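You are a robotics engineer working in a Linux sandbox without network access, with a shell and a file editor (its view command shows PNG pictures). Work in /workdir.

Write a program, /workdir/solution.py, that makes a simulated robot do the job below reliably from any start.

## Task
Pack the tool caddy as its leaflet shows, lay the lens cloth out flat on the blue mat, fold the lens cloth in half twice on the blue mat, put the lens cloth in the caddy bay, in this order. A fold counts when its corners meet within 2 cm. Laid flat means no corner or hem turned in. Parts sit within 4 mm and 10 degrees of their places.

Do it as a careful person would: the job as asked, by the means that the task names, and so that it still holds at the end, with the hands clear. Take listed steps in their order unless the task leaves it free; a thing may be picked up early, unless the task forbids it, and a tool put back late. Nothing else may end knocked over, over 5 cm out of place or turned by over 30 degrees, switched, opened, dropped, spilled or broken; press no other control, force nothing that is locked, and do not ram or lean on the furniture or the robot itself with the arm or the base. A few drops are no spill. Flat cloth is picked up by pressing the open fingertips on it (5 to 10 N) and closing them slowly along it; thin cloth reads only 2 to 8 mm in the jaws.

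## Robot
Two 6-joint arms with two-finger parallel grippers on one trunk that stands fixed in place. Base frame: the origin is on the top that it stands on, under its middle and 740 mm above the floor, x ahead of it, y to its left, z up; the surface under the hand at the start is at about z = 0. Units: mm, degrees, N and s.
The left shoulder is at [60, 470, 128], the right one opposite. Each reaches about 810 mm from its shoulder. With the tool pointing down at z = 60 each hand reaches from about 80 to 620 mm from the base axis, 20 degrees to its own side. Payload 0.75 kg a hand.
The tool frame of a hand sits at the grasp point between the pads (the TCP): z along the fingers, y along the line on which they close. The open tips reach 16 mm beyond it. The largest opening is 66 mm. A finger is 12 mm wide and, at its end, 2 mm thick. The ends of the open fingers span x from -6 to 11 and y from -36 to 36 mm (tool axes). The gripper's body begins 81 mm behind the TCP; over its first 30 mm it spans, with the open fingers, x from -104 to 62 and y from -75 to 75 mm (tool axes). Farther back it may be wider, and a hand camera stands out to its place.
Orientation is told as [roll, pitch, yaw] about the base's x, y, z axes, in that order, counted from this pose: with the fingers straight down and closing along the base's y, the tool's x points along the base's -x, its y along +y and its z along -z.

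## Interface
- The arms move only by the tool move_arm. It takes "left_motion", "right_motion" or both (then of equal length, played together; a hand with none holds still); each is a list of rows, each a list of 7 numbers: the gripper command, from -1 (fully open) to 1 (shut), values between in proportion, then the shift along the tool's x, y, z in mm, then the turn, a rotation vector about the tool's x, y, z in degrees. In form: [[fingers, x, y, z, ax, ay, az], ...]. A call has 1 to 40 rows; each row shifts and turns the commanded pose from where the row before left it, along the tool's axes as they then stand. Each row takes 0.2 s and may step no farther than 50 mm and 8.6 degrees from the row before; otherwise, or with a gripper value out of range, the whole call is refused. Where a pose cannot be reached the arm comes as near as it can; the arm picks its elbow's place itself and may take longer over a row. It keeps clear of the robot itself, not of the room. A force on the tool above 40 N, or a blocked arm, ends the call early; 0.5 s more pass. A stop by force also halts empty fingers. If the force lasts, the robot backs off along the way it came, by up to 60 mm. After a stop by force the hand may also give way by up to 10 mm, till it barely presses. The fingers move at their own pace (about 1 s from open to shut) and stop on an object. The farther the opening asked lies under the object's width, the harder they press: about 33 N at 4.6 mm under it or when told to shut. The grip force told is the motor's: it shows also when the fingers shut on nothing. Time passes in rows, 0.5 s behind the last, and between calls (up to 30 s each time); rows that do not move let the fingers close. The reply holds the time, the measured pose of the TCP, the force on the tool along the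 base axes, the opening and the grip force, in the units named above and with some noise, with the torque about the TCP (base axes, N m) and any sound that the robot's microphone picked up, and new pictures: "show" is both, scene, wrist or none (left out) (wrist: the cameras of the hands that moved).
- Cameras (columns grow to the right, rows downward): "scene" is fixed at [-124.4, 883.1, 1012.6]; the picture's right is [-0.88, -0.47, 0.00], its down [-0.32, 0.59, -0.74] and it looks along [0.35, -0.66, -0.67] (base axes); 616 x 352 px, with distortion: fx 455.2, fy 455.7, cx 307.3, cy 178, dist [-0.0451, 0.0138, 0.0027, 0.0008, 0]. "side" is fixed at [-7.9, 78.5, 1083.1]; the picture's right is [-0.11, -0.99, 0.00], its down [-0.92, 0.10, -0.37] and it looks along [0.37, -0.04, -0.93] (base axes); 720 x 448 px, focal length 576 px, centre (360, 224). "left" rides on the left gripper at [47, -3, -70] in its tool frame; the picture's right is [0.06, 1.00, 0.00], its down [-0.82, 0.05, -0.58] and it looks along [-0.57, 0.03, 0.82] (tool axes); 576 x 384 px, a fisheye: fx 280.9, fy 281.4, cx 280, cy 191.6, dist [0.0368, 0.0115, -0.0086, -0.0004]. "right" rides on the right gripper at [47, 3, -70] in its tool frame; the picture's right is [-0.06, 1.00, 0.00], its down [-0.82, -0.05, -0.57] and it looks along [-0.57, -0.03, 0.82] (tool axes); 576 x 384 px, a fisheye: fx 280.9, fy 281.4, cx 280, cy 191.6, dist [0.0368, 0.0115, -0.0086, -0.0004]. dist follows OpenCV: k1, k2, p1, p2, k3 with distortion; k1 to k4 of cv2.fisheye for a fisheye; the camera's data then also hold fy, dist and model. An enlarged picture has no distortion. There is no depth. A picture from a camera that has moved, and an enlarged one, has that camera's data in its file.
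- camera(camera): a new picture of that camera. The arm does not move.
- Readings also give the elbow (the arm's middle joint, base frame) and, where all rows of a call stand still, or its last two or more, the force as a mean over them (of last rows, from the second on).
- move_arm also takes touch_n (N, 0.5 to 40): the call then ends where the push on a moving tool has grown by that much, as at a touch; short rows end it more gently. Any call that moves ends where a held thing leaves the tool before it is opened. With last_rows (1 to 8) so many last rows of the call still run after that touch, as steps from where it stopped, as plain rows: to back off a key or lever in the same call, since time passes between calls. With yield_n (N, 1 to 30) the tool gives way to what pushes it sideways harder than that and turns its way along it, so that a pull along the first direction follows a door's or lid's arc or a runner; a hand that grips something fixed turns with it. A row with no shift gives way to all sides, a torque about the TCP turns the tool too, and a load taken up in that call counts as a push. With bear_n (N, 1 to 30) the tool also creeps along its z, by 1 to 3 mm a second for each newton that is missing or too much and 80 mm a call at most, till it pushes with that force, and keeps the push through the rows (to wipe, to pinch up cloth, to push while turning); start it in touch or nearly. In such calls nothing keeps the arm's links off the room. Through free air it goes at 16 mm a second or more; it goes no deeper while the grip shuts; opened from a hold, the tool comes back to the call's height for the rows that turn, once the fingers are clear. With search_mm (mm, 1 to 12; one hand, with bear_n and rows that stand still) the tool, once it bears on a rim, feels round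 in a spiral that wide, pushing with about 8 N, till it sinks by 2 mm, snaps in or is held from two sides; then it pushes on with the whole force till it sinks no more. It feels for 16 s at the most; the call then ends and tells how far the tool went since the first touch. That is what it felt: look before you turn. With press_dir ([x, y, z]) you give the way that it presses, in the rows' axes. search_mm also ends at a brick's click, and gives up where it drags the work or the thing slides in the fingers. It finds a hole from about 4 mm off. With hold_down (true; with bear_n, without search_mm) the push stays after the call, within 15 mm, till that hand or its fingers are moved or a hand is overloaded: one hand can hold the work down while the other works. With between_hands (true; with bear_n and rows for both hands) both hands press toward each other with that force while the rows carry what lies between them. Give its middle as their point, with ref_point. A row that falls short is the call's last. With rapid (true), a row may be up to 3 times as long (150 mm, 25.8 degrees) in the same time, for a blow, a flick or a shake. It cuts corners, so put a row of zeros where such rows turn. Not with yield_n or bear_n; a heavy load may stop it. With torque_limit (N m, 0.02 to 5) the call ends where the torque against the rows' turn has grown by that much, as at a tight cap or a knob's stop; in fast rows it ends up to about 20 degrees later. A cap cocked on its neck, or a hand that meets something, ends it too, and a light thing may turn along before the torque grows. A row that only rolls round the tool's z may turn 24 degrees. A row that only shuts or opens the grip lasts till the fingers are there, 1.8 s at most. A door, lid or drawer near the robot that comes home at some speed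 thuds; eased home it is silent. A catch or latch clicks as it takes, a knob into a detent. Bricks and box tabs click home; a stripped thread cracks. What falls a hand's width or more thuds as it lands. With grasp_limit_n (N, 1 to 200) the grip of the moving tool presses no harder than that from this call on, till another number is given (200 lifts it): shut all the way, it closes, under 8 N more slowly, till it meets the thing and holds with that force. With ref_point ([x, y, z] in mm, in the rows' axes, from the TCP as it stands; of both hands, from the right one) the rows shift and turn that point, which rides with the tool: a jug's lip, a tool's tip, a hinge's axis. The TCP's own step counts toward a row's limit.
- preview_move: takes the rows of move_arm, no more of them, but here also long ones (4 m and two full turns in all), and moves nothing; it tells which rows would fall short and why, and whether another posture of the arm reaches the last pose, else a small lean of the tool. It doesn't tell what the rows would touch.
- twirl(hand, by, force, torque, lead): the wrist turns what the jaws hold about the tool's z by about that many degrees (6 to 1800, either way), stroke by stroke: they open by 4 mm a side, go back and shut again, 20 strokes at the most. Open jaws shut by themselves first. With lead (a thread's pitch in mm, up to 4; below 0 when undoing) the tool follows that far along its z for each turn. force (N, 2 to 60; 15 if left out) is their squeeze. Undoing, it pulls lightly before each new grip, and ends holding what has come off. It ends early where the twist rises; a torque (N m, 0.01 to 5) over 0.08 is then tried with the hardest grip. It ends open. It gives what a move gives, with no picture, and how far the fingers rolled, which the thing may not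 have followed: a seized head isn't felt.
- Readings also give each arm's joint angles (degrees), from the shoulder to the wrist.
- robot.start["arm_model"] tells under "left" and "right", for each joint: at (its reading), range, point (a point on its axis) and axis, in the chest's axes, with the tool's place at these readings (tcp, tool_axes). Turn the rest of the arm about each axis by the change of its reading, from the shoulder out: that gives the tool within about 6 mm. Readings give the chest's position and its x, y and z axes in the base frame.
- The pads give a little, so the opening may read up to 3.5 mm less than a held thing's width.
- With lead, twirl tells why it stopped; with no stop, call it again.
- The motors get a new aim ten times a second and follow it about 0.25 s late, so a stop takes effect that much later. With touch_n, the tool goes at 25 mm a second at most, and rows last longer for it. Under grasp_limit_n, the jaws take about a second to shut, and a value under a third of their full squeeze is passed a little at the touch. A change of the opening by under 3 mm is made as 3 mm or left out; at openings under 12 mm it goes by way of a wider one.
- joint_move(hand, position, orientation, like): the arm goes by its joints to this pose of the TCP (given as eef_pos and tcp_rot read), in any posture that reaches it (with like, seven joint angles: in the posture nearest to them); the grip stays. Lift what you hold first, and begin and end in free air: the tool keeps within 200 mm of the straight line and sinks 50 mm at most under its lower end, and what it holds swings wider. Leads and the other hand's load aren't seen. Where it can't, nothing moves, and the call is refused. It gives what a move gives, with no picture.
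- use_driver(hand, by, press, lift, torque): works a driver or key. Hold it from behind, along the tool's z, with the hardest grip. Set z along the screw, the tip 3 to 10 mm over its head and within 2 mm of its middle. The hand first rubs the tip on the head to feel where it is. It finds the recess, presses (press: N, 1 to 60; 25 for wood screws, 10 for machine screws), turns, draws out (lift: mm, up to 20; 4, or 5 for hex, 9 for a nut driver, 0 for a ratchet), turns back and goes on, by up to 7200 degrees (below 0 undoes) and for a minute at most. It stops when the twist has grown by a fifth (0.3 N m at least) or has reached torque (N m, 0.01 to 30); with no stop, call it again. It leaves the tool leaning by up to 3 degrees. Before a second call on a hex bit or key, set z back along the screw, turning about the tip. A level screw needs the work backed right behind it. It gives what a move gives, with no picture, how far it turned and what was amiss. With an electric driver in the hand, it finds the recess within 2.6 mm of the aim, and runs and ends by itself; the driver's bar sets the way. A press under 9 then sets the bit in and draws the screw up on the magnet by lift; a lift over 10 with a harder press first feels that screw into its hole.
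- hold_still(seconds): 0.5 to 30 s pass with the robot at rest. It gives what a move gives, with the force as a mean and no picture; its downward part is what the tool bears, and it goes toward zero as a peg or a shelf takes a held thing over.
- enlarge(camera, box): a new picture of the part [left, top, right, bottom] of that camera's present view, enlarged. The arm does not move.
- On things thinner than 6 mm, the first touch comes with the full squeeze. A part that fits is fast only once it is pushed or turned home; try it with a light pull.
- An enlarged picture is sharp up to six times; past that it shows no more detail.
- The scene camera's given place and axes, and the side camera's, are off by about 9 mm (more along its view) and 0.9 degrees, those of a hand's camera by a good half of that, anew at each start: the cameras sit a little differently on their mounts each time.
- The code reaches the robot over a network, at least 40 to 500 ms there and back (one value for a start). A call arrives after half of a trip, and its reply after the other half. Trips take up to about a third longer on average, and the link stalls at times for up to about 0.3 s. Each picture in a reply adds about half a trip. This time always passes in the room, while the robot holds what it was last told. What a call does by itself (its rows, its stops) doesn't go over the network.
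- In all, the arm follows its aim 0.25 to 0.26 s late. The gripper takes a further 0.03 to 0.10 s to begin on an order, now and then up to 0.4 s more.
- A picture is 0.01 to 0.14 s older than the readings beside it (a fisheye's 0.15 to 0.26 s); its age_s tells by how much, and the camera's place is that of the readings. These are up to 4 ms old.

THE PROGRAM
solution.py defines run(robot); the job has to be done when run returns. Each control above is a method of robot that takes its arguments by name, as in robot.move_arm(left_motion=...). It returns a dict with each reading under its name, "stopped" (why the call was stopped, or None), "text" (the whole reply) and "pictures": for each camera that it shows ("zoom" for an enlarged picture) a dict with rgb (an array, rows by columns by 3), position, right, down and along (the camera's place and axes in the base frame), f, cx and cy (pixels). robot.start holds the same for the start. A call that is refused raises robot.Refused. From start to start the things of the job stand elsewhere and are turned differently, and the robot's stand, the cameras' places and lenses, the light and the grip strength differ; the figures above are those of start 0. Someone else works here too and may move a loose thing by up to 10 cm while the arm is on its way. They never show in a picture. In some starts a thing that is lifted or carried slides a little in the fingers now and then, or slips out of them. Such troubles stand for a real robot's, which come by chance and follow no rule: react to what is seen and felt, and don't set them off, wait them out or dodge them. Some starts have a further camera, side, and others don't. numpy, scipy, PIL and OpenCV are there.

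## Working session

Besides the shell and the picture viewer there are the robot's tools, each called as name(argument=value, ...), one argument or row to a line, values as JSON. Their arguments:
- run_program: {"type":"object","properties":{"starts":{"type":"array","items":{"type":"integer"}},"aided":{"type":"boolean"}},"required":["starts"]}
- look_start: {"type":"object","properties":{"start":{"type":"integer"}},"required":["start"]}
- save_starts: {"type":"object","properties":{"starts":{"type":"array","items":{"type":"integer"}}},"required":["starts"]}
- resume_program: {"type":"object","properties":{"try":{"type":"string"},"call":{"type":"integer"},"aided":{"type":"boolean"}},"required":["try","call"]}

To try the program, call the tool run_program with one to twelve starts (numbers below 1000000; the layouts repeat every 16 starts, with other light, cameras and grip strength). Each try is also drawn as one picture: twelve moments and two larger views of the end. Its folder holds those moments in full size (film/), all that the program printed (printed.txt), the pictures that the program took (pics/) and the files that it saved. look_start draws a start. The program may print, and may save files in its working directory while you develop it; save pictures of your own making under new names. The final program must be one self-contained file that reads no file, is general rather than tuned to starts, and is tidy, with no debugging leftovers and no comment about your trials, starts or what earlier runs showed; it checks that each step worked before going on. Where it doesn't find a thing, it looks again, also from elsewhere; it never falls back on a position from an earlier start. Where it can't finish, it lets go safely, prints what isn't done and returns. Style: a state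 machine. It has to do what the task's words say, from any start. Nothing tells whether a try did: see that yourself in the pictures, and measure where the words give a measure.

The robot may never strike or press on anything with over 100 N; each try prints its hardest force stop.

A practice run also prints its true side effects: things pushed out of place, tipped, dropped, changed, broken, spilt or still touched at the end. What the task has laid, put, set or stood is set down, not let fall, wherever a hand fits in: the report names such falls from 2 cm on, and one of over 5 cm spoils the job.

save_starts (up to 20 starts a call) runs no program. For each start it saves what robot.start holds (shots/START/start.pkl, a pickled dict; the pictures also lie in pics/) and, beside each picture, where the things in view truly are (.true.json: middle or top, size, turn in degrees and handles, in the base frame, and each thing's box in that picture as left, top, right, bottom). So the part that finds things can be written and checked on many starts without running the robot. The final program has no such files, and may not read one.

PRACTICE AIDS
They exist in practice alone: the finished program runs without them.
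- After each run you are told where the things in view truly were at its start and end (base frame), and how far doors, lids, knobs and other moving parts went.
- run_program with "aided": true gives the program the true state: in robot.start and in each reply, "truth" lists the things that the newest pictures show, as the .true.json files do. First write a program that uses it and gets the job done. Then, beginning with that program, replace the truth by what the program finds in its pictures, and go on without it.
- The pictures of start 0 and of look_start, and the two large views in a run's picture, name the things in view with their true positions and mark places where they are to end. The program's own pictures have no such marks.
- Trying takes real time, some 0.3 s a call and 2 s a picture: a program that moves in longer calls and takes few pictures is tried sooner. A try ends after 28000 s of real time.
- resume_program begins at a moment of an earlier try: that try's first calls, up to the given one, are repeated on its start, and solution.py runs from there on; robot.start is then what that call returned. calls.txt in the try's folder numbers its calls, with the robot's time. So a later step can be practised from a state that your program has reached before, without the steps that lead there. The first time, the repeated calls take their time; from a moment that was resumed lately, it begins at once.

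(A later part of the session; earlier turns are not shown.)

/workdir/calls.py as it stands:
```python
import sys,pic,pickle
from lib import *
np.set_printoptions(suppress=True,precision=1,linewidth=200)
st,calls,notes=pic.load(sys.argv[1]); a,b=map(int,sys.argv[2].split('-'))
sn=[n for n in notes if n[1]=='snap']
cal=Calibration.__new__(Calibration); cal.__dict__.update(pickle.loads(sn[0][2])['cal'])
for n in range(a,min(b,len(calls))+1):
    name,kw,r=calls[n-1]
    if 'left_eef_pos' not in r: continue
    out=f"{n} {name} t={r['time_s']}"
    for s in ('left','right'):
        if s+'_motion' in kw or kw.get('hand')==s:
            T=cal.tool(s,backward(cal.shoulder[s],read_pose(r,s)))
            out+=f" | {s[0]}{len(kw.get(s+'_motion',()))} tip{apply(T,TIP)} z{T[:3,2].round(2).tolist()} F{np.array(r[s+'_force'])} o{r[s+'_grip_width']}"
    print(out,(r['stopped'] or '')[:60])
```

```bash
cd /workdir; cat src/j_cloth.py
```

```text
# ---------------------------------------------------------------- the cloth

def joined(*parts):
    """Tracks made of the given pieces, one after the other."""
    return {arm: [station for part in parts for station in part[arm]] for arm in parts[0]}


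def last(tracks):
    return {arm: track[-1] for arm, track in tracks.items()}


def corner_pinch(outline, point, way, side, floor, stub=5):
    """The pinch nearest to a corner at which both fingertips come down on the cloth."""
    offsets = grid(np.arange(stub, 60, 2), np.arange(11, 60, 2))
    outer = apply(upright(*point[:2], way, floor), level(offsets * (1, side), 0))
    amiss = np.maximum(3.5 - outline.depth(outer), 0) + np.maximum(7 - outline.depth(outer + 32 * along(way)), 0)
    best = (offsets.sum(1) + 20 * amiss).argmin()
    pinch = Pinch(outer[best] + 32 * along(way), way, 32.0, stub + 32, side)
    pinch.depth, pinch.aside = pinch.margins(outline)
    return pinch


class Cloth:
    """The states that lay the cloth out on the mat, fold it twice, and put it in the bay."""

    NEAR_HEM, RIGHT_HEM, FOLDED_HEM = -142.0, -135.0, -25.0     # places on the mat
    HANGING = np.array([145.0, 250.0])      # x and z of the hands while the cloth hangs clear of the caddy
    FETCHED_HEM = -55.0     # heading of the left hem when the cloth lies between the caddy and the arm's foot
    OVERSHOOT, G, H = 4.0, 28.0, {2: 6.5, 4: 12.5}

    def __init__(self, place, packing):
        self.place, self.packing = place, packing
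        self.left, self.right = place.left, place.right
        self.hands = self.outline = self.pinches = None
        self.tries = Counter()

    def attempt(self, what, most, complaint):
        self.tries[what] += 1
        if self.tries[what] > most:
            raise Failed(complaint)

    def on_mat(self, x, y, z=MAT_TOP):
        return apply(self.place.mat, (x, y, z))

    @property
    def ahead(self):
        """Heading of the mat's sides that run away from the robot."""
        return yaw_of(self.place.mat)

    # ------------------------------------------------------------ looking

    def trace(self, pictures, middle, reach, height, cell=1.25):
        solids = [self.packing.fixed[-1]] + self.packing.bodies() if height < BAY_FLOOR else self.packing.bodies()
        return Outline(pictures, middle, reach, height, solids, cell)

    def overview(self, middle, height, size=CLOTH, enough=0.98):
        """Looks at the cloth from above with the nearer hand, until all of its outline has been seen."""
        place = self.place
        on_mat = middle[1] > place.caddy[1, 3] + CADDY_HALF[1]
        arm = self.left if on_mat else self.right
        place.make_room(arm, middle)
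        arm.set_opening(WIDEST)
        pictures = []
        for distance, ahead in ((170 + size, -28), (130 + size, -18), (80 + size, -8), (50 + size, 6)):
            poses = [gaze(middle, distance, self.ahead + yaw, ahead, slant=30) for yaw in (0, 90, -90, 180)]
            for pose in sorted(poses, key=lambda pose: abs(arm.twist(pose) - arm.joints[5])):
                if not arm.reaches(pose) or hand_gap(pose, WIDEST, place.furniture) < 20:
                    continue
                picture = place.view(arm, pose)
                if on_mat:
                    yellow = blurred(picture.colours["yellow"], 3)
                    place.locator.mat(picture, lambda points: sample(yellow, picture.project(points)) > 0.05)
                pictures.append(picture)
                self.outline = self.trace(pictures, middle, size / 2 + 110, height)
                if self.outline.area > 4000 and (self.outline.in_view > enough or len(pictures) > 3):
                    return self.outline
        raise Failed("the cloth is not where it was put")

    # ------------------------------------------------------------ taking hold

    def take(self):
        """Makes the pinches, each a little deeper if it misses. Tells whether all hands hold the cloth."""
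        hands = self.hands
        for number in range(3):
            empty = {arm: pinch for arm, pinch in self.pinches.items() if arm not in hands.holding}
            if not empty:
                break
            pictures = hands.reach({arm: pinch.station(lift=HOVER) for arm, pinch in empty.items()})
            for arm, pinch in empty.items():
                close = self.trace([pictures[arm]], pinch.anchor, 90, self.outline.height)
                pinch = pinch.deeper(4 * (number > 0)).fitted(close)
                if pinch is None:
                    return False
                empty[arm] = self.pinches[arm] = pinch
            hands.pinch(empty)
        return len(hands.holding) == len(self.pinches)

    def put_back(self):
        """Lets the cloth go where it was taken."""
        self.hands.lead({arm: [pinch.station(1.0, 6), pinch.station(0.0, 6), pinch.station(0.0, HOVER)]
                         for arm, pinch in self.pinches.items()}, 12)
        self.hands.withdraw()

    @property
    def hems(self):
        return {arm: pinch.depth for arm, pinch in self.pinches.items()}

    @property
    def pinching(self):
        return {arm: pinch.stations for arm, pinch in self.pinches.items()}

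    # ------------------------------------------------------------ laying out

    def find(self):
        """Looks over the table for the cloth."""
        place = self.place
        beside_mat = block((-200, 200), (MAT_HALF + 15, 500), (0, 12), 500).placed(place.mat)
        self.hands = Hands(place, self.packing.fixed + [beside_mat], self.packing.bodies())
        self.right.set_opening(WIDEST)
        pictures = []
        for (x, y), yaw, ahead in self.packing.SURVEY[2:]:
            pictures.append(place.view(self.right, gaze((x, y, 0), 330, yaw, ahead)))
            outline = self.trace(pictures, (350, place.right_edge + 350), 420, LAYER, cell=4.0)
            if outline.area > 12000 and outline.in_view > 0.6:
                self.overview(outline.middle, LAYER, enough=0.9)
                return self.fetch
        raise Failed("the cloth was not found")

    def fetch(self):
        """Slides the cloth by its left hem round the arm's foot, until the left hand reaches that hem's near corner."""
        self.attempt("fetch", 4, "the cloth could not be brought within reach of both hands")
        place, hands, arm = self.place, self.hands, self.right
        foot = arm.shoulder * (1, 1, 0)
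        corner = self.outline.corner(-25, -1)
        spots = (np.array([length, -22, 0]) for length in range(45, 200, 5))
        spot = next(spot for spot in spots if np.linalg.norm(apply(corner.pose, spot) - foot) > 190 + 10 * self.tries["fetch"])
        gate = apply(place.caddy, (-CADDY_HALF[0], -CADDY_HALF[1], 0))
        y = self.left.shoulder[1] - 653
        goal = upright(gate[0] - max(50, (y - gate[1] + 12) / np.tan(np.radians(-self.FETCHED_HEM))), y, self.FETCHED_HEM, LAYER)
        start, entry = apply(corner.pose, spot), apply(goal, spot + (95, -12, 0))
        between = (start + entry) / 2 - foot
        route = [(start, yaw_of(corner.pose)), (apply(goal, spot), self.FETCHED_HEM)]
        if start[1] < entry[1]:
            route[1:1] = [(foot + between * max(1, 195 / np.linalg.norm(between)), (route[0][1] + self.FETCHED_HEM) / 2),
                          (entry, self.FETCHED_HEM)]
        track = [Station(at_height(point, LAYER), way, opening=44, firm=True) for point, way in route]
        if hands.plan({arm: track}) is None:
            raise Failed("the cloth's hem is out of reach")
        hands.slide(arm, track)
        self.overview(apply(goal, (130, -30, 0)), LAYER, enough=0.6)
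        return self.lift

    def laying(self, gap):
        """Tracks that hang the cloth in front of the mat, tracks that lay it on the mat, and the pinches' places there."""
        hang, lay, ends = {}, {}, {}
        for arm, pinch in self.pinches.items():
            across = self.RIGHT_HEM + CLOTH / 2 + np.sign(arm.shoulder[1]) * gap / 2
            end = self.on_mat(self.NEAR_HEM + CLOTH - pinch.depth - 9, across, MAT_TOP + LAYER / 2)
            ends[arm] = replace(pinch, anchor=end, way=self.ahead + 180)
            x, z = self.HANGING
            steps_on = ((x, z), (x + 50, z - 45), (x + 140, 140), (end[0] - 60, 70), (end[0] - 15, 34), (end[0] + 9, 20))
            track = [Station(np.array([x, end[1], z]), self.ahead + 180) for x, z in steps_on]
            hang[arm], lay[arm] = track[:1], track[1:]
        return hang, lay, ends

    def lift(self):
        """Takes the left hem by its corners and lets the cloth hang."""
        self.attempt("lift", 5, "the cloth could not be laid out flat")
        hands, outline = self.hands, self.outline
        corners = {self.left: outline.corner(self.FETCHED_HEM - 85, 1), self.right: outline.corner(self.FETCHED_HEM - 70, -1)}
        facing = {self.left: 1, self.right: -1}
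        for skews in sorted(itertools.product((0, -20, 20), repeat=2), key=np.linalg.norm):
            self.pinches = {arm: corner_pinch(outline, corner.point, yaw_of(corner.pose) + skew, corner.side, LAYER / 2, 9)
                            for (arm, corner), skew in zip(corners.items(), skews)}
            gap = min(np.linalg.norm(np.subtract(*(pinch.anchor for pinch in self.pinches.values()))), CLOTH - 22) - 4
            rising = {arm: [Station(at_height(pinch.anchor + (5, 15, 0), 70), pinch.way),
                            Station(np.array([self.HANGING[0] + 20, self.left.shoulder[1] - 660, self.HANGING[1]])
                                    + np.sign(arm.shoulder[1]) * gap / 2 * along(100), 190, most_lean=24)]
                      for arm, pinch in self.pinches.items()}
            if hands.plan(joined(self.pinching, rising), sides=facing) is not None:
                break
        else:
            return self.fetch
        if not self.take():
            self.put_back()
            self.overview(outline.middle, outline.height, enough=0.6)
            return self.lift
        hands.lead(rising, 26, look=True)
        hang, lay, ends = self.laying(gap)
        if hands.plan(joined(hang, lay, {arm: [end.station(1.0), end.drawn(9).station(-0.4)] for arm, end in ends.items()}),
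                      sides=facing) is None:
            raise Failed("the mat is out of reach")
        hands.lead(hang, 26)
        return self.lay

    def lay(self):
        """Draws the held hem straight, and lays the cloth out on the mat."""
        hands = self.hands
        wanted = gap = np.linalg.norm(self.left.tip - self.right.tip)
        while wanted < CLOTH - 14 and wanted - gap < 4:
            wanted += 8
            hands.lead(self.laying(wanted)[0], shifts={arm: np.zeros(3) for arm in self.pinches})
            gap = np.linalg.norm(self.left.tip - self.right.tip)
        hang, lay, ends = self.laying(min(gap - 3, CLOTH - 20))
        hands.lead(joined(hang, lay), 22, look=True)
        hands.spread(ends)
        hands.withdraw()
        return self.inspect

    def inspect(self):
        """Checks that the cloth lies flat: it covers its whole square, right into the corners."""
        outline = self.overview(self.on_mat(self.NEAR_HEM + CLOTH / 2, self.RIGHT_HEM + CLOTH / 2), MAT_TOP + LAYER / 2)
        square, _ = outline.rectangle((CLOTH / 2, CLOTH / 2))
        rim, _ = rectangle((CLOTH / 2, CLOTH / 2), 4.0)
        self.lacking = -outline.depth(apply(square, level(rim, 0))).min()
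        return self.fold_once if self.lacking < 12 and outline.area > 0.95 * CLOTH ** 2 else self.lift

    # ------------------------------------------------------------ folding

    def landing(self, pinches, corners, layers, overshoot=0.0):
        """Tracks that lay the pinched hem onto the free corners, and the stroke that turns it out."""
        arms = list(pinches)
        way = pinches[arms[0]].way
        way += wrap(heading(np.subtract(*corners.values())) + 90 - way, 180)
        gap = np.linalg.norm(np.subtract(*(pinch.anchor for pinch in pinches.values())))
        width = gap + sum(abs(pinch.aside) for pinch in pinches.values())
        hem = upright(*np.mean(list(corners.values()), 0)[:2], way)
        tracks = {arm: [Station(apply(hem, (overshoot + 2 - pinch.depth - back, pinch.aside - np.sign(pinch.aside) * width / 2, z)),
                                way, 3 * layers)
                        for back, z in ((90, 85), (58, 64), (20, 26 + 2 * layers), (0, 7 + 2 * layers))]
                  for arm, pinch in pinches.items()}
        return tracks, self.hands.turn_out(last(tracks), MAT_TOP + self.H[layers], {arm: pinch.depth for arm, pinch in pinches.items()})

    def fold_over(self, rising, corners, layers, overshoot=0.0):
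        """Carries the pinched hem over, looks where the free corners have got to, and lays it on them."""
        hands = self.hands
        over = {arm: track[:2] for arm, track in self.landing(self.pinches, corners, layers, overshoot)[0].items()}
        hands.lead(joined(rising, over), 16, look=True)
        self.under = dict(corners)
        for arm, pinch in self.pinches.items():
            close = self.trace([self.place.look(arm)], corners[arm], 100, self.outline.height)
            seen = close.corner(pinch.way + 180, -np.sign(pinch.aside), corners[arm])
            if seen is not None and seen.missing < 8 and np.linalg.norm(seen.point - corners[arm]) < 35:
                self.under[arm] = seen.point
        down, stroke = self.landing(self.pinches, self.under, layers, overshoot)
        hands.lead({arm: track[2:] for arm, track in down.items()}, 14, look=True)
        hands.lead(stroke, 11, look=True)
        hands.withdraw()

    def fold_once(self):
        """Takes the right hem by its corners, draws the cloth toward the caddy, and folds it over to the left."""
        self.attempt("fold once", 4, "the cloth could not be folded")
        outline = self.outline
        way = yaw_of(outline.rectangle((CLOTH / 2, CLOTH / 2))[0]) + 90
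        choices = []
        for arms in itertools.permutations((self.left, self.right)):
            pinches, free, pull = {}, {}, {}
            for arm, side in zip(arms, (-1, 1)):
                pinch = pinches[arm] = corner_pinch(outline, outline.corner(way, side).point, way, side, MAT_TOP, 7)
                corner = outline.corner(way + 180, -side).point
                drag = along(way) * ((self.on_mat(0, self.FOLDED_HEM) - corner) @ along(self.ahead + 90))
                free[arm] = corner + drag
                places = (pinch.anchor - 10 * along(way), 55), (pinch.anchor + drag + 40 * along(way), 90)
                pull[arm] = [Station(at_height(point, z), way) for point, z in places]
            tracks = joined({arm: pinch.stations for arm, pinch in pinches.items()}, pull, *self.landing(pinches, free, 2))
            choices.append((tracks, pinches, free, pull))
        number = self.hands.plan(*(choice[0] for choice in choices))
        if number is None:
            raise Failed("the cloth's hem is out of reach")
        _, self.pinches, free, pull = choices[number]
        if not self.take():
            self.put_back()
            return self.inspect
        self.fold_over(pull, free, 2)
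        return self.check_first_fold

    def check_first_fold(self):
        outline = self.overview(self.on_mat(self.NEAR_HEM + CLOTH / 2, self.FOLDED_HEM - CLOTH / 4), MAT_TOP + LAYER)
        self.shape = outline.rectangle((CLOTH / 2, CLOTH / 4), give=10)
        return self.fold_twice

    def fold_twice(self):
        """Takes both layers at the far end and folds them over to the near end."""
        self.attempt("fold twice", 4, "the cloth could not be folded a second time")
        outline = self.outline
        way = yaw_of(self.shape[0]) + 180
        self.pinches, near, rising = {}, {}, {}
        for arm, side, aside in ((self.left, 1, 16.0), (self.right, -1, -12.0)):
            pinch = Pinch.near(at_height(outline.corner(way, side).point, MAT_TOP), way, self.G + 10, self.G, aside, 3.0)
            self.pinches[arm], near[arm] = pinch, outline.corner(way + 180, -side).point
            rising[arm] = [Station(at_height(pinch.anchor + ahead * along(way), z), way, 10) for ahead, z in ((22, 40), (60, 74))]
        if self.hands.plan(joined(self.pinching, rising, *self.landing(self.pinches, near, 4))) is None:
            raise Failed("the folded cloth's far end is out of reach")
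        if not self.take():
            self.put_back()
            return self.check_first_fold
        self.fold_over(rising, near, 4, self.OVERSHOOT)
        return self.check_second_fold

    def check_second_fold(self):
        middle = self.on_mat(self.NEAR_HEM + CLOTH / 4, self.FOLDED_HEM - CLOTH / 4)
        self.shape = self.overview(middle, MAT_TOP + 2 * LAYER, CLOTH / 2).rectangle((CLOTH / 4, CLOTH / 4), give=10)
        return self.stow

    # ------------------------------------------------------------ putting away

    def stow(self):
        """Takes the packet by its last fold, which holds all layers, and draws it over the caddy's wall into the bay."""
        self.attempt("stow", 4, "the cloth could not be put in the bay")
        place, hands, arm = self.place, self.hands, self.right
        packet, _ = self.shape
        way = yaw_of(packet) + 180
        spine = self.outline.edge(packet[:3, 3], packet[:3, 0])
        pinch = Pinch(at_height(spine + 18 * along(way), MAT_TOP), way, 30.0, 18.0, stack=5.5)
        self.pinches = {arm: pinch}
        wall = apply(place.caddy, (BAY_MIDDLE[0], CADDY_HALF[1], 0))
        end = apply(place.caddy, (BAY_MIDDLE[0], -52, 0))
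        route = ((pinch.anchor + (45, -3, 0), 5, 22), (pinch.anchor + (90, -20, 0), 25, 28), (wall + (-15, 35, 0), 55, 45),
                 (wall + (5, -10, 0), 80, 52), (wall + (5, -60, 0), 95, 48), (end + (0, 35, 0), 100, 34), (end, 100, 18))
        drag = {arm: [Station(at_height(point, z), way - turned, 18, most_lean=max(0, 45 - turned / 2))
                      for point, turned, z in route]}
        letting_go = {arm: [replace(drag[arm][-1], opening=26), replace(drag[arm][-1], point=at_height(end, 70), opening=26)]}
        if hands.plan(joined(self.pinching, {arm: drag[arm][:-2]})) is None:
            raise Failed("the folded cloth is out of reach")
        place.park(self.left)
        if not self.take():
            self.put_back()
            return self.check_second_fold
        hands.lead(drag, 15, look=True)
        hands.lead(letting_go, 15)
        hands.withdraw()
        return self.check_bay

    def check_bay(self):
        self.overview(apply(self.place.caddy, (*BAY_MIDDLE, 0)), BAY_FLOOR + 2 * LAYER, CLOTH / 2)
        self.place.park(self.right)
        return None
```

```bash
cd /workdir; cat src/h_outline.py; cat dev/full.py dev/from.py dev/log.py; cat m.py
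```

```text
# ---------------------------------------------------------------- seeing the cloth

CLOTH, LAYER = 240.0, 2.0


def fit_rectangle(points, pose, half, give=0.0, doubt=20.0):
    """Pose and half sizes of the rectangle, near a given one, whose sides meet most of the points.

    Its sizes may change by about give, and its turn by about doubt.
    """
    change = np.zeros(5)
    prior = np.diag(1 / np.array([50.0, 50.0, doubt, give + 1e-3, give + 1e-3]) ** 2)
    for scale in (16, 16, 10, 6, 4, 3, 2, 2):
        local = apply(inverse(pose @ upright(*change[:3])), points)[:, :2]
        excess = np.abs(local) - half - change[3:]
        across = np.eye(2)[excess.argmax(1)]
        normals, errors = across * np.sign(local), excess.max(1)
        slopes = np.c_[normals, np.radians(local[:, 0] * normals[:, 1] - local[:, 1] * normals[:, 0]), across]
        weights = 0.1 / (1 + (errors / np.where(errors > 0, 2 * scale, scale)) ** 2) ** 2
        change += np.linalg.solve(prior + slopes.T @ (slopes * weights[:, None]),
                                  slopes.T @ (weights * errors) - prior @ change)
    return pose @ upright(*change[:3]), half + change[3:]


def best_rectangle(points, half, give, guesses):
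    def misfit(fit):
        local = apply(inverse(fit[0]), points)[:, :2]
        return np.minimum(np.abs((np.abs(local) - fit[1]).max(1)), 8).mean()

    return min((fit_rectangle(points, guess, half, give) for guess in guesses), key=misfit)


@dataclass
class Corner:
    pose: np.ndarray        # where the two hems meet, with x along one of them
    side: int               # the other hem runs to the left of that (1) or to the right (-1)
    missing: float          # how far the cloth stays away from that place

    @property
    def point(self):
        return self.pose[:3, 3]

    def inward(self, along, across):
        return apply(self.pose, (along, across * self.side, 0))


class Outline:
    """What the cloth covers round a place, as seen from above in some pictures."""

    def __init__(self, pictures, middle, reach, height, solids=(), cell=1.25):
        self.low, self.cell, self.height = np.asarray(middle[:2]) - reach, cell, height
        ticks = np.arange(0, 2 * reach, cell)
        points = level(self.low + grid(ticks, ticks), height)
        coarse = level(self.low + cell + grid(ticks[::3], ticks[::3]), height)
        cover = np.full(len(points), np.nan)
        for picture in pictures:
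            eye = picture.camera[:3, 3]
            hidden = hidden_by(solids, eye, coarse, 4).reshape(len(ticks[::3]), -1)
            hidden = hidden.repeat(3, 0).repeat(3, 1)[:len(ticks), :len(ticks)].ravel()
            seen = picture.shows(points) & (unit(eye - points)[:, 2] > 0.4) & ~hidden
            cover = np.fmin(cover, np.where(seen, sample(picture.colours["yellow"], picture.project(points)), np.nan))
        cover = cover.reshape(len(ticks), -1)
        unseen = np.isnan(cover)
        nearest = ndimage.distance_transform_edt(unseen, return_distances=False, return_indices=True)
        mask = self._largest(cover[tuple(nearest)] > 0.5, ~unseen)
        self.area = mask.sum() * cell ** 2
        depths = ndimage.distance_transform_edt(mask) - ndimage.distance_transform_edt(~mask)
        self.depths = (depths * cell).astype(np.float32)
        rim = mask & ~ndimage.binary_erosion(mask)
        sure = ndimage.binary_erosion(~unseen, iterations=2)
        self.points = points[(rim & sure).ravel()]
        self.in_view = len(self.points) / max(1, rim.sum())
        self.middle = points[mask.ravel()].mean(0) if mask.any() else points.mean(0)

    @staticmethod
    def _largest(mask, seen):
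        """The patch of which most was seen, with the dark lines between its folds closed."""
        mask = cv2.morphologyEx(mask.astype(np.uint8), cv2.MORPH_CLOSE, np.ones((5, 5), np.uint8))
        labels, count = ndimage.label(mask)
        sizes = np.bincount(labels[seen], minlength=count + 2)[1:]
        return ndimage.binary_fill_holes(labels == sizes.argmax() + 1)

    def depth(self, points):
        """How far inside the outline points lie; below zero outside."""
        return sample(self.depths, ((np.asarray(points)[..., :2] - self.low) / self.cell)[..., ::-1])

    def edge(self, start, way):
        """Where the outline is left on the way out from a point."""
        line = start + np.arange(0, 300, 0.5)[:, None] * way
        return line[(self.depth(line) < 0).argmax()]

    def corner(self, way, side, near=None):
        """The corner from which the cloth spreads along the heading way and to one side of it."""
        points = self.points
        if near is not None:
            points = points[np.linalg.norm(points - near, axis=1) < 60]
        if len(points) < 20:
            return None
        tip = points[(points @ about_z(way + 45 * side)[:, 0]).argmin()]
        to_middle = upright(CLOTH / 2, side * CLOTH / 2)
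        square, _ = best_rectangle(points[np.linalg.norm(points - tip, axis=1) < 50], np.full(2, CLOTH / 2), 0.0,
                                   [upright(*tip[:2], way + turned, self.height) @ to_middle for turned in (0, -25, 25)])
        pose = square @ inverse(to_middle)
        return Corner(pose, side, max(0.0, -float(self.depth(pose[:3, 3]))))

    def rectangle(self, half, give=0.0):
        """Pose and half sizes of the rectangle that fits best."""
        return best_rectangle(self.points, np.array(half), give,
                              [upright(*self.middle[:2], yaw, self.height) for yaw in span(45, 15)])

    def shift_from(self, earlier, near):
        """How far the outline near a point lies from an earlier one; None if the two do not match."""
        points = self.points[np.linalg.norm((self.points - near)[:, :2], axis=1) < 55]
        if len(points) < 25:
            return None
        shifts = level(grid(span(14, 0.7), span(14, 0.7)), 0)
        misfits = np.minimum(np.abs(earlier.depth(points - shifts[:, None]) - earlier.cell), 5).mean(1)
        best = (misfits + 0.05 * np.linalg.norm(shifts, axis=1)).argmin()
        return shifts[best] if misfits[best] < 3 else None
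def spy(cls,name,show):
    f=getattr(cls,name)
    def g(self,*a,**k):
        r=f(self,*a,**k)
        try: show(self,r,*a)
        except Exception: say('spy',name,traceback.format_exc()[-200:])
        return r
    g.__name__=name; setattr(cls,name,g)
def ints(v): return ','.join('%d'%round(x) for x in np.ravel(v))
def true_cloth(w):
    for name,kw,r in LOG['robot'].calls[::-1][:3]:
        c=truth(r,'lens cloth')
        if c:
            maty=round((w.mat[1,3]-40)/50)*50+40; C=apply(w.mat@inverse(upright(370,maty)),np.array(c[0]['own_corners'],float))
            return C,c[0]['lies_open'],c[0]['top_z']
def cloth_line(w):
    t=true_cloth(w); return '' if t is None else ' '.join(ints(p) for p in t[0])+' open %.2f top %d'%t[1:]
def held_line(p,r,picture):
    g=p.grasp; say('    held in_hand',(inverse(PADS)@g.in_hand)[:3,3].round(1),g.in_hand[:3,2].round(3),'open',p.arm.opening,'off',p.offset.round(1))
    LOG['robot'].note('held',p.part.pocket,picture.tool,picture.camera,g.in_hand.copy())
spy(Packing,'see_held',held_line)
spy(Packing,'see_caddy',lambda p,r,*a:say('    caddy',r and (r.matches,round(r.share,2),r.change.round(1)),'bias',((p.bias@p.arm.pose)-p.arm.pose)[:3,3].round(1)))
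spy(Packing,'observe',lambda p,r,*a:say('    seen',r,' '.join('%.2f'%q.score for q in p.loose)))
spy(Body,'settle',lambda b,r,arm,pose:say('    settle',r,(arm.pose-pose)[:3,3].round(1),step_between(arm.pose,pose)[3:].round(1)))
spy(Cloth,'overview',lambda c,o,*a:(say('  overview area %.3f in view %.2f'%(o.area/CLOTH**2,o.in_view),'| true',cloth_line(c.place)),LOG['robot'].note('outline',o.points.astype(np.float32),true_cloth(c.place))))
spy(Pinch,'fitted',lambda q,r,*a:say('    fitted',r if r is None else (r.anchor-q.anchor)[:2].round(1),'G%.0f aside %.0f'%(q.depth,q.aside)))
spy(Cloth,'fold_over',lambda c,r,*a:say('    under',*[ints(p) for p in c.under.values()],'expected',*[ints(p) for p in a[1].values()]))
spy(Hands,'plan',lambda h,r,*a:say('  plan',r,r is not None and [(x.arm.side[0],x.side,int(x.lean)) for x in h.holds.values()]))
spy(Hands,'press',lambda h,r,st,*a:say('    press',*['%s F%s off %s tilt %s'%(a.side[0],ints(a.force),(a.pose-h.holds[a].pose(s))[:3,3].round(1),step_between(h.holds[a].pose(s),a.pose)[3:5].round(1)) for a,s in st.items()]))
spy(Hands,'pinch',lambda h,r,ps:say('    pinch',*['%s at %s G%d o%.1f'%(a.side[0],ints(p.anchor),p.depth,a.opening) for a,p in ps.items()]))
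def lead_line(h,r,tracks,*a):
    if 'pictures' in h.place.reply and h.place.reply['pictures'] or len(next(iter(tracks.values())))==1 and next(iter(tracks.values()))[0].point[2]>200:
        say('    lead',*['%s %s o%.1f F%s'%(a.side[0],ints(a.tip),a.opening,ints(a.force)) for a in tracks],'|',cloth_line(h.place) if h.place.reply['pictures'] else '')
spy(Hands,'lead',lead_line)
def drive(w,p,c,state):
    while state:
        name=state.__name__; owner=state.__self__; t0=time.process_time()
        if owner is c or name=='choose': w.robot.note('state',name); snap(w)
        if owner is c: say('>>',name)
        try: state=state()
        except Failed as e:
            say('FAILED',e); print('FAILED',e)
            if owner is c: break
            w.grip([w.right],WIDEST); w.park(w.right); state=c.find; continue
        g=p.grasp; extra=''
        if owner is p:
            if name in('choose','approach') and g and p.part and p.part.pose is not None:
                T=g.tool(p.part.pose); extra=f'at {p.part.pose[:3,3].round(1)} yaw {yaw_of(T@frame(rotation=POINTING_DOWN)):.0f} lean {180-tilt_of(T):.0f} open {g.opening:.0f}'
            if name in('align','insert','sink'): extra=f'off {p.offset.round(1)} F {p.arm.force}'
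            if name=='press_home': extra=f'proud {p.proud:.1f}'
            say(name,p.part and p.part.pocket,extra,'t=%d cpu=%.1f'%(w.reply['time_s'],time.process_time()-t0))
        else:
            if name=='inspect': extra='lacking %.1f'%c.lacking; state=c.fold_once
            if name in('check_first_fold','check_second_fold'): extra='shape %s %.1f %s'%(ints(c.shape[0][:2,3]),yaw_of(c.shape[0]),(2*c.shape[1]).round(1))
            say('<<',name,extra,'t=%d cpu=%.1f'%(w.reply['time_s'],time.process_time()-t0))
            if name in globals().get('STOP',()): break
    print({k if isinstance(k,str) else k[0]+'*':v for k,v in (p.tries+c.tries).items() if v>1},int(w.reply['time_s']))
def setup(robot):
    w=begin(robot); p=Packing(w,None); c=Cloth(w,p); p.then=c.find
    if 'FROM' in globals():
        for part in p.parts: part.packed,part.pose=True,w.caddy@part.seats()[0]
        c.hands=Hands(w,p.fixed+[block((-200,200),(MAT_HALF+15,500),(0,12),500).placed(w.mat)],p.bodies())
    return w,p,c
def trial(robot):
    w,p,c=setup(robot); state=p.survey
    if 'FROM' in globals():
        state=getattr(c,FROM)
        if FROM=='lift': c.overview(c.on_mat(-20,-15),3)
        if FROM=='fold_twice': state=c.check_first_fold
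    drive(w,p,c,state)
def why(h,r,*choices):
    if r is not None: return
    for tracks in choices:
        for arm,track in tracks.items():
            for side in (1,-1):
                out=[]
                for st in track:
                    ok=[(lean,Hold(arm,side,lean).pose(st)) for lean in span(40,4)]; ok=[(l,P) for l,P in ok if arm.at_ease(P) and abs(arm.twist(P))<163]
                    good=[l for l,P in ok if h._room(arm,[st],[P])>7]
                    out.append('%d..%d'%(min(good),max(good)) if good else 'room' if ok else 'reach')
                say('  why',arm.side,side,' '.join(out))
            say('  why pts',' '.join(ints(st.point) for st in track))
spy(Hands,'plan',why)
FROM='inspect'
import pickle, time, base64, traceback
LOG={}
def say(*a):
    if 'f' not in LOG: LOG['f']=open('say.txt','w')
    print('[%d]'%len(LOG['robot'].calls),*a,file=LOG['f'],flush=True)
class Logged:
    def __init__(self, robot):
        self._robot=robot; self.start=robot.start; self.Refused=robot.Refused; self.calls=[]; self.notes=[]
    def __getattr__(self, name):
        def call(**kw):
            r=getattr(self._robot,name)(**kw)
            slim=dict(r); slim['pictures']={k:{**v,'rgb':int(v['rgb'].sum())} for k,v in r.get('pictures',{}).items()}
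            self.calls.append((name,kw,slim))
            if r.get('stopped') or 'out of reach' in r['text']: say('  call',name,'stopped:',(r['stopped'] or 'OUT OF REACH')[:90])
            return r
        return call
    def note(self,*a): self.notes.append((len(self.calls),)+a)
    def save(self):
        pickle.dump((dict(self.start),self.calls,self.notes),open('log.pkl','wb'))
def snapshot(body):
    return dict(room=(body.right_edge,), cal=body.calibration.__dict__, arms={a.side:(a.aim,a.grip,a.friction.__dict__) for a in (body.left,body.right)})
def restore(robot,snap):
    body=Workplace.__new__(Workplace); body.robot=robot; body.reply=robot.start
    body.calibration=Calibration.__new__(Calibration); body.calibration.__dict__.update(snap['cal'])
    body.left,body.right=(Arm(robot,body.calibration,s) for s in ('left','right'))
    for a in (body.left,body.right):
        a.aim,a.grip,f=snap['arms'][a.side]; a.friction.__dict__.update(f); a.lost=False
    body.locator=Locator(body.calibration)
    body.backdrop=[s.placed(body.caddy) for s in (LEAFLET,WALL)]; body.right_edge=body.caddy[1,3]-470
    return body
def snap(body,tag=''):
    body.robot.note('snap',pickle.dumps(snapshot(body))); pass
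def begin(robot):
    if 'SNAP' in globals(): return restore(robot,pickle.loads(base64.b64decode(SNAP)))
    w=Workplace(robot); w.get_ready(); snap(w); return w
def shot(w,box=None,cam='side'):
    r=w.robot.enlarge(camera=cam,box=box) if box else w.robot.camera(camera=cam)
    c=truth(r,'lens cloth')
    if c: print(' [%d]'%len(w.robot.calls),' '.join('%d,%d,%d'%tuple(p) for p in c[0]['own_corners']),c[0]['lies_open'],int(c[0]['top_z']))
    return c[0] if c else None
def truth(reply,name):
    return [t for t in (reply.get('truth') or []) if t['name']==name]
def run(robot):
    np.set_printoptions(suppress=True,precision=2,linewidth=200)
    robot=LOG['robot']=Logged(robot)
    try: trial(robot)
    except Exception: say(traceback.format_exc()); print(traceback.format_exc()[-300:])
    finally: robot.save()
"""m.py cols width run:call[:cam] ... -> tmp/a.png"""
import sys,pic
L={}; ims=[]; lab=[]
for a in sys.argv[3:]:
    run,n,*cam=a.split(':')
    if run not in L: L[run]=pic.load(run)
    for c,p in L[run][1][int(n)-1][2]['pictures'].items():
        if not cam or c.startswith(cam[0]): ims.append(pic.rgb(p)); lab.append(a.replace('_start','/'))
pic.sheet(ims,'tmp/a.png',int(sys.argv[1]),int(sys.argv[2]),lab)
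```

```bash
cd /workdir; grep -v why runs/029_start1/say.txt; python3 calls.py 029_start1 1-51 | cut -c1-220; ls runs/029_start1 runs/029_start1/film
```

```text
[0] >> inspect
[3]   overview area 1.018 in view 1.00 | true 474,200,3 238,198,6 222,-45,4 465,-49,4 open 0.99 top 9
[3] << inspect lacking 7.3 t=721 cpu=0.9
[3] >> fold_once
[3]   plan 0 [('l', 1, 0), ('r', -1, 16)]
[6]     lead l 233,-22,50 o32.1 F-2,4,-2 r 455,-27,48 o31.8 F2,3,0 | 474,200,3 238,198,6 222,-45,4 465,-49,4 open 0.99 top 9
[6]     fitted [-0.5  0. ] G40 aside -13
[6]     fitted [ 0. -0.] G41 aside 10
[9]     press l F-4,11,8 off [ 0.2 -2.1  1.4] tilt [-0.6  0.2] r F-9,-10,10 off [3.4 2.2 2.1] tilt [-0.7 -0.6]
[10]   call move_arm stopped: stopped in row 6 (right hand): the held thing left the tool; the commanded pose is now the
[13]     lead l 233,-22,15 o1.8 F2,-5,0 r 453,-26,22 o1.8 F-4,-3,-1 | 472,187,3 235,184,6 222,-27,3 464,-32,8 open 0.90 top 30
[13]     pinch l at 234,-6,2 G39 o1.8 r at 454,-8,2 G41 o1.8
[14]     lead l 239,-29,61 o1.8 F0,1,-1 r 462,-30,65 o1.8 F1,1,0 | 461,97,3 228,82,6 229,-34,49 473,-33,50 open 0.56 top 72
[15]     lead l 239,42,14 o1.8 F0,2,1 r 459,55,14 o1.8 F3,2,1 | 460,98,3 228,82,5 229,34,4 469,51,3 open 0.43 top 30
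[16]     lead l 233,117,48 o66.0 F0,-2,-2 r 453,129,66 o65.7 F-4,-8,-2 | 460,98,3 228,82,4 225,45,5 462,71,9 open 0.46 top 16
[17]     under 226,81,3 460,95,3 expected 233,66,3 467,67,3
[17] << fold_once  t=760 cpu=1.2
[17] >> check_first_fold
[21]   overview area 0.452 in view 1.00 | true 460,98,3 228,82,4 225,45,5 462,71,9 open 0.46 top 16
[21] << check_first_fold shape 338,28 3.9 [246.9 107.5] t=780 cpu=0.8
[21] >> fold_twice
[21]   plan 0 [('l', -1, -28), ('r', -1, 24)]
[24]     lead l 446,75,52 o38.1 F0,0,-1 r 461,-4,50 o37.8 F-5,-4,-1 | 460,98,3 228,82,4 225,45,5 462,71,9 open 0.46 top 16
[24]     fitted [4.3 2.8] G28 aside 16
[24]     fitted [-3.4 -1.2] G28 aside -12
[27]     press l F-10,9,8 off [ 2.3 -1.3  0.8] tilt [0.6 0.5] r F-2,-5,16 off [-1.3 -0.8  0.6] tilt [ 0.4 -0.5]
[29]     lead l 432,77,20 o1.8 F4,-3,0 r 438,-6,17 o1.8 F7,6,0 | 430,95,14 228,80,5 226,40,5 441,70,36 open 0.42 top 38
[29]     pinch l at 433,78,2 G28 o1.8 r at 440,-4,2 G28 o1.8
[30]     lead l 306,55,64 o1.8 F-2,0,-2 r 297,-26,66 o1.8 F0,0,0 | 307,73,58 228,80,5 228,44,20 313,46,80 open 0.22 top 80
[31]     lead l 240,60,15 o1.8 F1,-2,-2 r 239,-23,18 o1.8 F2,2,1 | 240,77,9 228,80,4 222,43,6 248,51,31 open 0.19 top 31
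[32]     lead l 178,60,51 o66.0 F1,-4,1 r 177,-24,52 o66.0 F0,0,1 | 174,70,20 228,80,4 222,43,4 163,41,1 open 0.27 top 21
[33]     under 218,64,4 215,-25,4 expected 229,80,4 217,-28,4
[33] << fold_twice  t=819 cpu=0.9
[33] >> check_second_fold
[37]   overview area 0.278 in view 1.00 | true 173,70,20 227,80,4 222,43,4 163,41,1 open 0.27 top 21
[37] << check_second_fold shape 241,19 3.1 [141.7 114. ] t=837 cpu=0.4
[37] >> stow
[37]   plan 0 [('r', -1, 4)]
[40]     lead r 308,20,46 o30.0 F2,3,0 | 173,70,20 227,80,4 222,43,4 163,41,1 open 0.27 top 21
[40]     fitted [0.5 0. ] G18 aside 0
[43]     press r F-8,-15,13 off [1.6 0.6 1. ] tilt [ 0.2 -0.2]
[45]     lead r 297,21,17 o1.8 F6,8,0 | 167,71,18 225,81,4 217,44,4 159,38,1 open 0.27 top 23
[45]     pinch r at 295,22,2 G18 o1.8
[46]     lead r 483,-239,18 o1.8 F1,1,1 | 567,-114,14 538,-158,8 505,-155,10 514,-95,9 open 0.29 top 32
[48] << stow  t=874 cpu=0.2
[48] >> check_bay
[51]   overview area 0.295 in view 1.00 | true 567,-114,14 538,-158,8 505,-155,10 514,-95,9 open 0.29 top 28
[52] << check_bay  t=897 cpu=0.4
1 move_arm t=710.0 | l6 tip[349.   61.8 315.4] z[0.0, -0.47, -0.88] F[-2.8  4.  -4.6] o66.0 
2 move_arm t=719.2 | l40 tip[365.   77.4 319.1] z[0.46, -0.02, -0.89] F[-1.5  4.6 -2.9] o66.0 
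3 move_arm t=721.0 | l5 tip[364.6  77.  318.3] z[0.46, 0.0, -0.89] F[-1.5  2.  -2. ] o66.0 
4 move_arm t=725.8 | l13 tip[216.4  24.7  97.8] z[-0.0, -0.01, -1.0] F[-1.   3.9 -1.4] o32.1 
5 move_arm t=729.0 | r12 tip[420.  -60.3  96.2] z[0.27, -0.01, -0.96] F[-1.7 -2.1 -2.3] o31.8 
6 move_arm t=731.0 | l6 tip[233.3 -22.3  50.2] z[0.0, -0.0, -1.0] F[-2.   3.8 -1.5] o32.1 | r6 tip[455.  -26.5  47.8] z[0.27, -0.01, -0.96] F[2.4 2.8 0.2] o31.8 
7 move_arm t=733.7 | l8 tip[233.9 -21.7   7.8] z[0.0, -0.0, -1.0] F[-1.3  2.  -1.2] o32.1 | r8 tip[454.  -25.5   5.7] z[0.27, -0.01, -0.96] F[4.7 6.6 0.1] o31.8 
8 move_arm t=735.3 | l4 tip[233.7 -22.5   3.3] z[0.0, -0.01, -1.0] F[-1.1  0.7 10.1] o32.1 | r4 tip[454.3 -24.6   5.1] z[0.28, -0.01, -0.96] F[-0.8  0.4 16.2] o32.7 
9 move_arm t=736.9 | l4 tip[234.2 -24.4   3.5] z[0.0, -0.01, -1.0] F[-3.9 11.8  7.7] o33.0 | r4 tip[457.3 -21.9   5.4] z[0.29, 0.0, -0.96] F[-10.5 -10.2   8.5] o32.7 
10 move_arm t=740.3 | l9 tip[236.  -26.1   3.5] z[0.01, -0.02, -1.0] F[ 1.2 -1.7  3.1] o4.8 | r9 tip[461.9 -23.9   5.5] z[0.29, 0.01, -0.96] F[-1.2 -2.1  1.2] o3.9 stopped in row 6 (right hand): the held thing left the t
11 joint_move t=741.9 | l0 tip[235.9 -26.2   3.7] z[0.01, -0.02, -1.0] F[-0.2  2.9  0. ] o1.8 
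12 joint_move t=742.9 | r0 tip[461.8 -23.8   5.8] z[0.29, 0.01, -0.96] F[2.3 3.9 0.2] o4.2 
13 move_arm t=744.8 | l6 tip[233.2 -22.1  15. ] z[0.0, 0.0, -1.0] F[ 2.3 -5.4 -0.5] o1.8 | r6 tip[453.  -25.5  22.4] z[0.27, -0.0, -0.96] F[-3.6 -3.1 -0.7] o1.8 
14 move_arm t=749.5 | l18 tip[239.4 -29.4  61.5] z[-0.0, 0.1, -0.99] F[-0.5  1.1 -1.2] o1.8 | r18 tip[461.6 -29.6  64.5] z[0.27, 0.1, -0.96] F[1.2 1.2 0.4] o1.8 
15 move_arm t=752.9 | l11 tip[239.2  42.4  13.6] z[-0.0, 0.09, -1.0] F[0.2 2.3 1.4] o1.8 | r11 tip[458.8  55.4  14.3] z[0.33, 0.24, -0.91] F[2.6 2.3 0.9] o1.8 
16 move_arm t=758.1 | l21 tip[233.1 116.6  47.8] z[-0.01, 0.1, -0.99] F[ 0.5 -1.6 -1.6] o66.0 | r21 tip[453.5 129.   65.7] z[0.43, 0.49, -0.76] F[-3.9 -8.  -1.5] o65.7 
17 move_arm t=760.9 | l9 tip[210.5 163.2 123.2] z[-0.01, 0.11, -0.99] F[-0.6  1.6 -0.9] o66.0 | r9 tip[423.9  85.9 125. ] z[0.46, 0.53, -0.71] F[-2.8 -3.9 -1.4] o65.7 
18 move_arm t=765.1 | r17 tip[ 259.3 -332.5  175.8] z[0.01, -0.0, -1.0] F[2.6 2.  1.4] o65.7 
19 move_arm t=773.9 | l40 tip[348.7  -8.6 318.5] z[0.0, -0.47, -0.88] F[-1.8  4.3 -3.1] o66.0 
20 move_arm t=775.4 | l4 tip[351.3 -12.  307.6] z[-0.0, -0.46, -0.89] F[ 3.5 -5.4  1.3] o66.0 
21 move_arm t=780.4 | l19 tip[259.8   6.2 200.9] z[-0.15, 0.02, -0.99] F[  5.3 -11.2   5.1] o66.0 
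22 move_arm t=786.4 | l20 tip[412.  110.2 100.9] z[-0.04, -0.47, -0.88] F[-1.1  1.2 -1.3] o38.1 
23 move_arm t=791.0 | r19 tip[428.3 -43.1  99.2] z[-0.1, 0.4, -0.91] F[2.2 2.6 1.6] o37.8 
24 move_arm t=793.1 | l6 tip[446.4  75.1  51.8] z[-0.04, -0.47, -0.88] F[-0.2 -0.1 -0.9] o38.1 | r6 tip[461.   -4.1  49.6] z[-0.1, 0.4, -0.91] F[-5.  -4.4 -1.4] o37.8 
25 move_arm t=795.8 | l8 tip[452.   77.8  13.5] z[-0.04, -0.47, -0.88] F[-1.7  2.  -0.5] o38.1 | r8 tip[457.2  -4.2   8.6] z[-0.1, 0.39, -0.91] F[1.8 2.7 1.1] o37.8 
26 move_arm t=797.4 | l4 tip[453.   78.2   6.5] z[-0.03, -0.48, -0.88] F[-2.2  1.7  8.1] o37.5 | r4 tip[457.   -4.1   6.3] z[-0.1, 0.41, -0.91] F[ 0.6 -0.2 13.3] o36.3 
27 move_arm t=798.9 | l4 tip[454.1  77.6   6.2] z[-0.03, -0.48, -0.88] F[-9.3  9.3  7.9] o37.2 | r4 tip[457.4  -4.    6.1] z[-0.09, 0.41, -0.91] F[-1.8 -5.7 15.7] o35.7 
28 move_arm t=802.1 | l12 tip[438.2  77.1   6. ] z[-0.13, -0.49, -0.86] F[ 7.7 -2.7  2.5] o2.4 | r12 tip[442.9  -6.    7. ] z[-0.19, 0.41, -0.89] F[10.5  6.4  2. ] o1.8 
29 move_arm t=804.2 | l5 tip[431.8  77.4  19.8] z[-0.15, -0.48, -0.87] F[ 3.5 -2.9 -0.5] o1.8 | r5 tip[438.3  -5.8  17.4] z[-0.21, 0.39, -0.9] F[7.  5.7 0.5] o1.8 
30 move_arm t=808.6 | l17 tip[306.4  55.3  63.8] z[-0.23, -0.44, -0.86] F[-1.8 -0.2 -1.8] o1.8 | r17 tip[297.3 -26.6  65.5] z[-0.15, 0.43, -0.89] F[ 0.2  0.2 -0.1] o1.8 
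31 move_arm t=811.5 | l9 tip[240.3  59.8  15.1] z[-0.2, -0.46, -0.87] F[ 1.3 -1.6 -1.8] o1.8 | r9 tip[238.9 -23.3  18.3] z[-0.18, 0.41, -0.89] F[1.8 2.2 0.8] o1.8 
32 move_arm t=816.5 | l19 tip[177.8  59.6  50.9] z[-0.11, -0.47, -0.88] F[ 1.  -3.5  0.7] o66.0 | r19 tip[177.3 -24.3  51.6] z[-0.08, 0.42, -0.91] F[0.4 0.2 1. ] o66.0 
33 move_arm t=819.3 | l9 tip[163.7 107.1 128.6] z[-0.11, -0.47, -0.88] F[ 0.2 -2.3  0.7] o66.0 | r9 tip[161.7 -72.7 125.2] z[-0.08, 0.42, -0.91] F[0.6 2.6 1.6] o66.0 
34 move_arm t=823.9 | r19 tip[ 256.4 -333.2  174.5] z[-0.0, 0.0, -1.0] F[0.9 0.4 0.1] o66.0 
35 move_arm t=826.7 | l10 tip[289.   -6.9 198. ] z[0.0, -0.47, -0.88] F[ 1.8 -3.6  2.8] o66.0 
36 move_arm t=835.7 | l40 tip[302.3   7.8 197.9] z[0.46, -0.02, -0.89] F[-1.9  8.5 -2.8] o66.0 
37 move_arm t=837.5 | l5 tip[302.1   7.5 198.4] z[0.46, -0.0, -0.89] F[ 0.4 -0.8  0.7] o66.0 
38 move_arm t=845.1 | l32 tip[296.3 431.3 193.3] z[-0.01, -0.01, -1.0] F[ 2.1 -1.  -0.2] o66.0 
39 move_arm t=849.7 | r19 tip[309.   21.2 112.7] z[-0.16, 0.11, -0.98] F[-0.6  1.4  1. ] o30.0 
40 move_arm t=851.6 | r6 tip[308.3  20.3  45.9] z[-0.19, 0.05, -0.98] F[ 1.9  2.8 -0.2] o30.0 
41 move_arm t=854.0 | r7 tip[310.9  20.7   8.3] z[-0.19, 0.06, -0.98] F[3.7 6.2 1.1] o30.0 
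42 move_arm t=855.5 | r4 tip[311.3  23.    6.2] z[-0.18, 0.06, -0.98] F[-1.7 -7.3  9.9] o29.7 
43 move_arm t=857.0 | r4 tip[311.7  23.1   6.1] z[-0.18, 0.06, -0.98] F[ -7.3 -14.3  13. ] o28.8 
44 move_arm t=859.8 | r10 tip[304.3  23.1   8.7] z[-0.35, 0.07, -0.93] F[9.5 8.9 5.7] o2.4 
45 move_arm t=861.5 | r5 tip[296.9  20.9  16.6] z[-0.37, 0.05, -0.93] F[6.1 7.6 0.4] o1.8 
46 move_arm t=869.1 | r33 tip[ 483.2 -239.8   18.2] z[0.04, 0.31, -0.95] F[1.4 1.1 1. ] o1.8 
47 move_arm t=871.5 | r8 tip[ 480.5 -239.6   73.2] z[0.03, 0.3, -0.95] F[-3.7 -1.5 -1.5] o25.8 
48 move_arm t=874.1 | r9 tip[ 435.2 -263.5  123.2] z[0.03, 0.3, -0.95] F[2.1 0.5 0.2] o25.8 
49 move_arm t=878.7 | r19 tip[ 481.2 -175.2  194.9] z[-0.01, 0.47, -0.88] F[1.3 0.  0.8] o65.7 
50 move_arm t=887.8 | r40 tip[ 493.5 -186.5  194.6] z[0.46, 0.02, -0.89] F[5.  4.  0.8] o65.7 
51 move_arm t=889.5 | r5 tip[ 493.8 -186.4  195.4] z[0.47, 0.0, -0.88] F[1.4 0.8 0.8] o65.7 
runs/029_start1:
calls.txt
film
film.png
log.pkl
pics
printed.txt
say.txt
solution.py

runs/029_start1/film:
00_706s.png
01_706s.png
02_745s.png
03_745s.png
04_786s.png
05_786s.png
06_836s.png
07_836s.png
08_888s.png
09_888s.png
10_897s.png
11_897s.png
```

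```bash
cd /workdir; python3 m.py 3 1800 029_start1:13:l 029_start1:14 029_start1:15 029_start1:16:l 029_start1:16:r 029_start1:21
```

```text
(no output)
```

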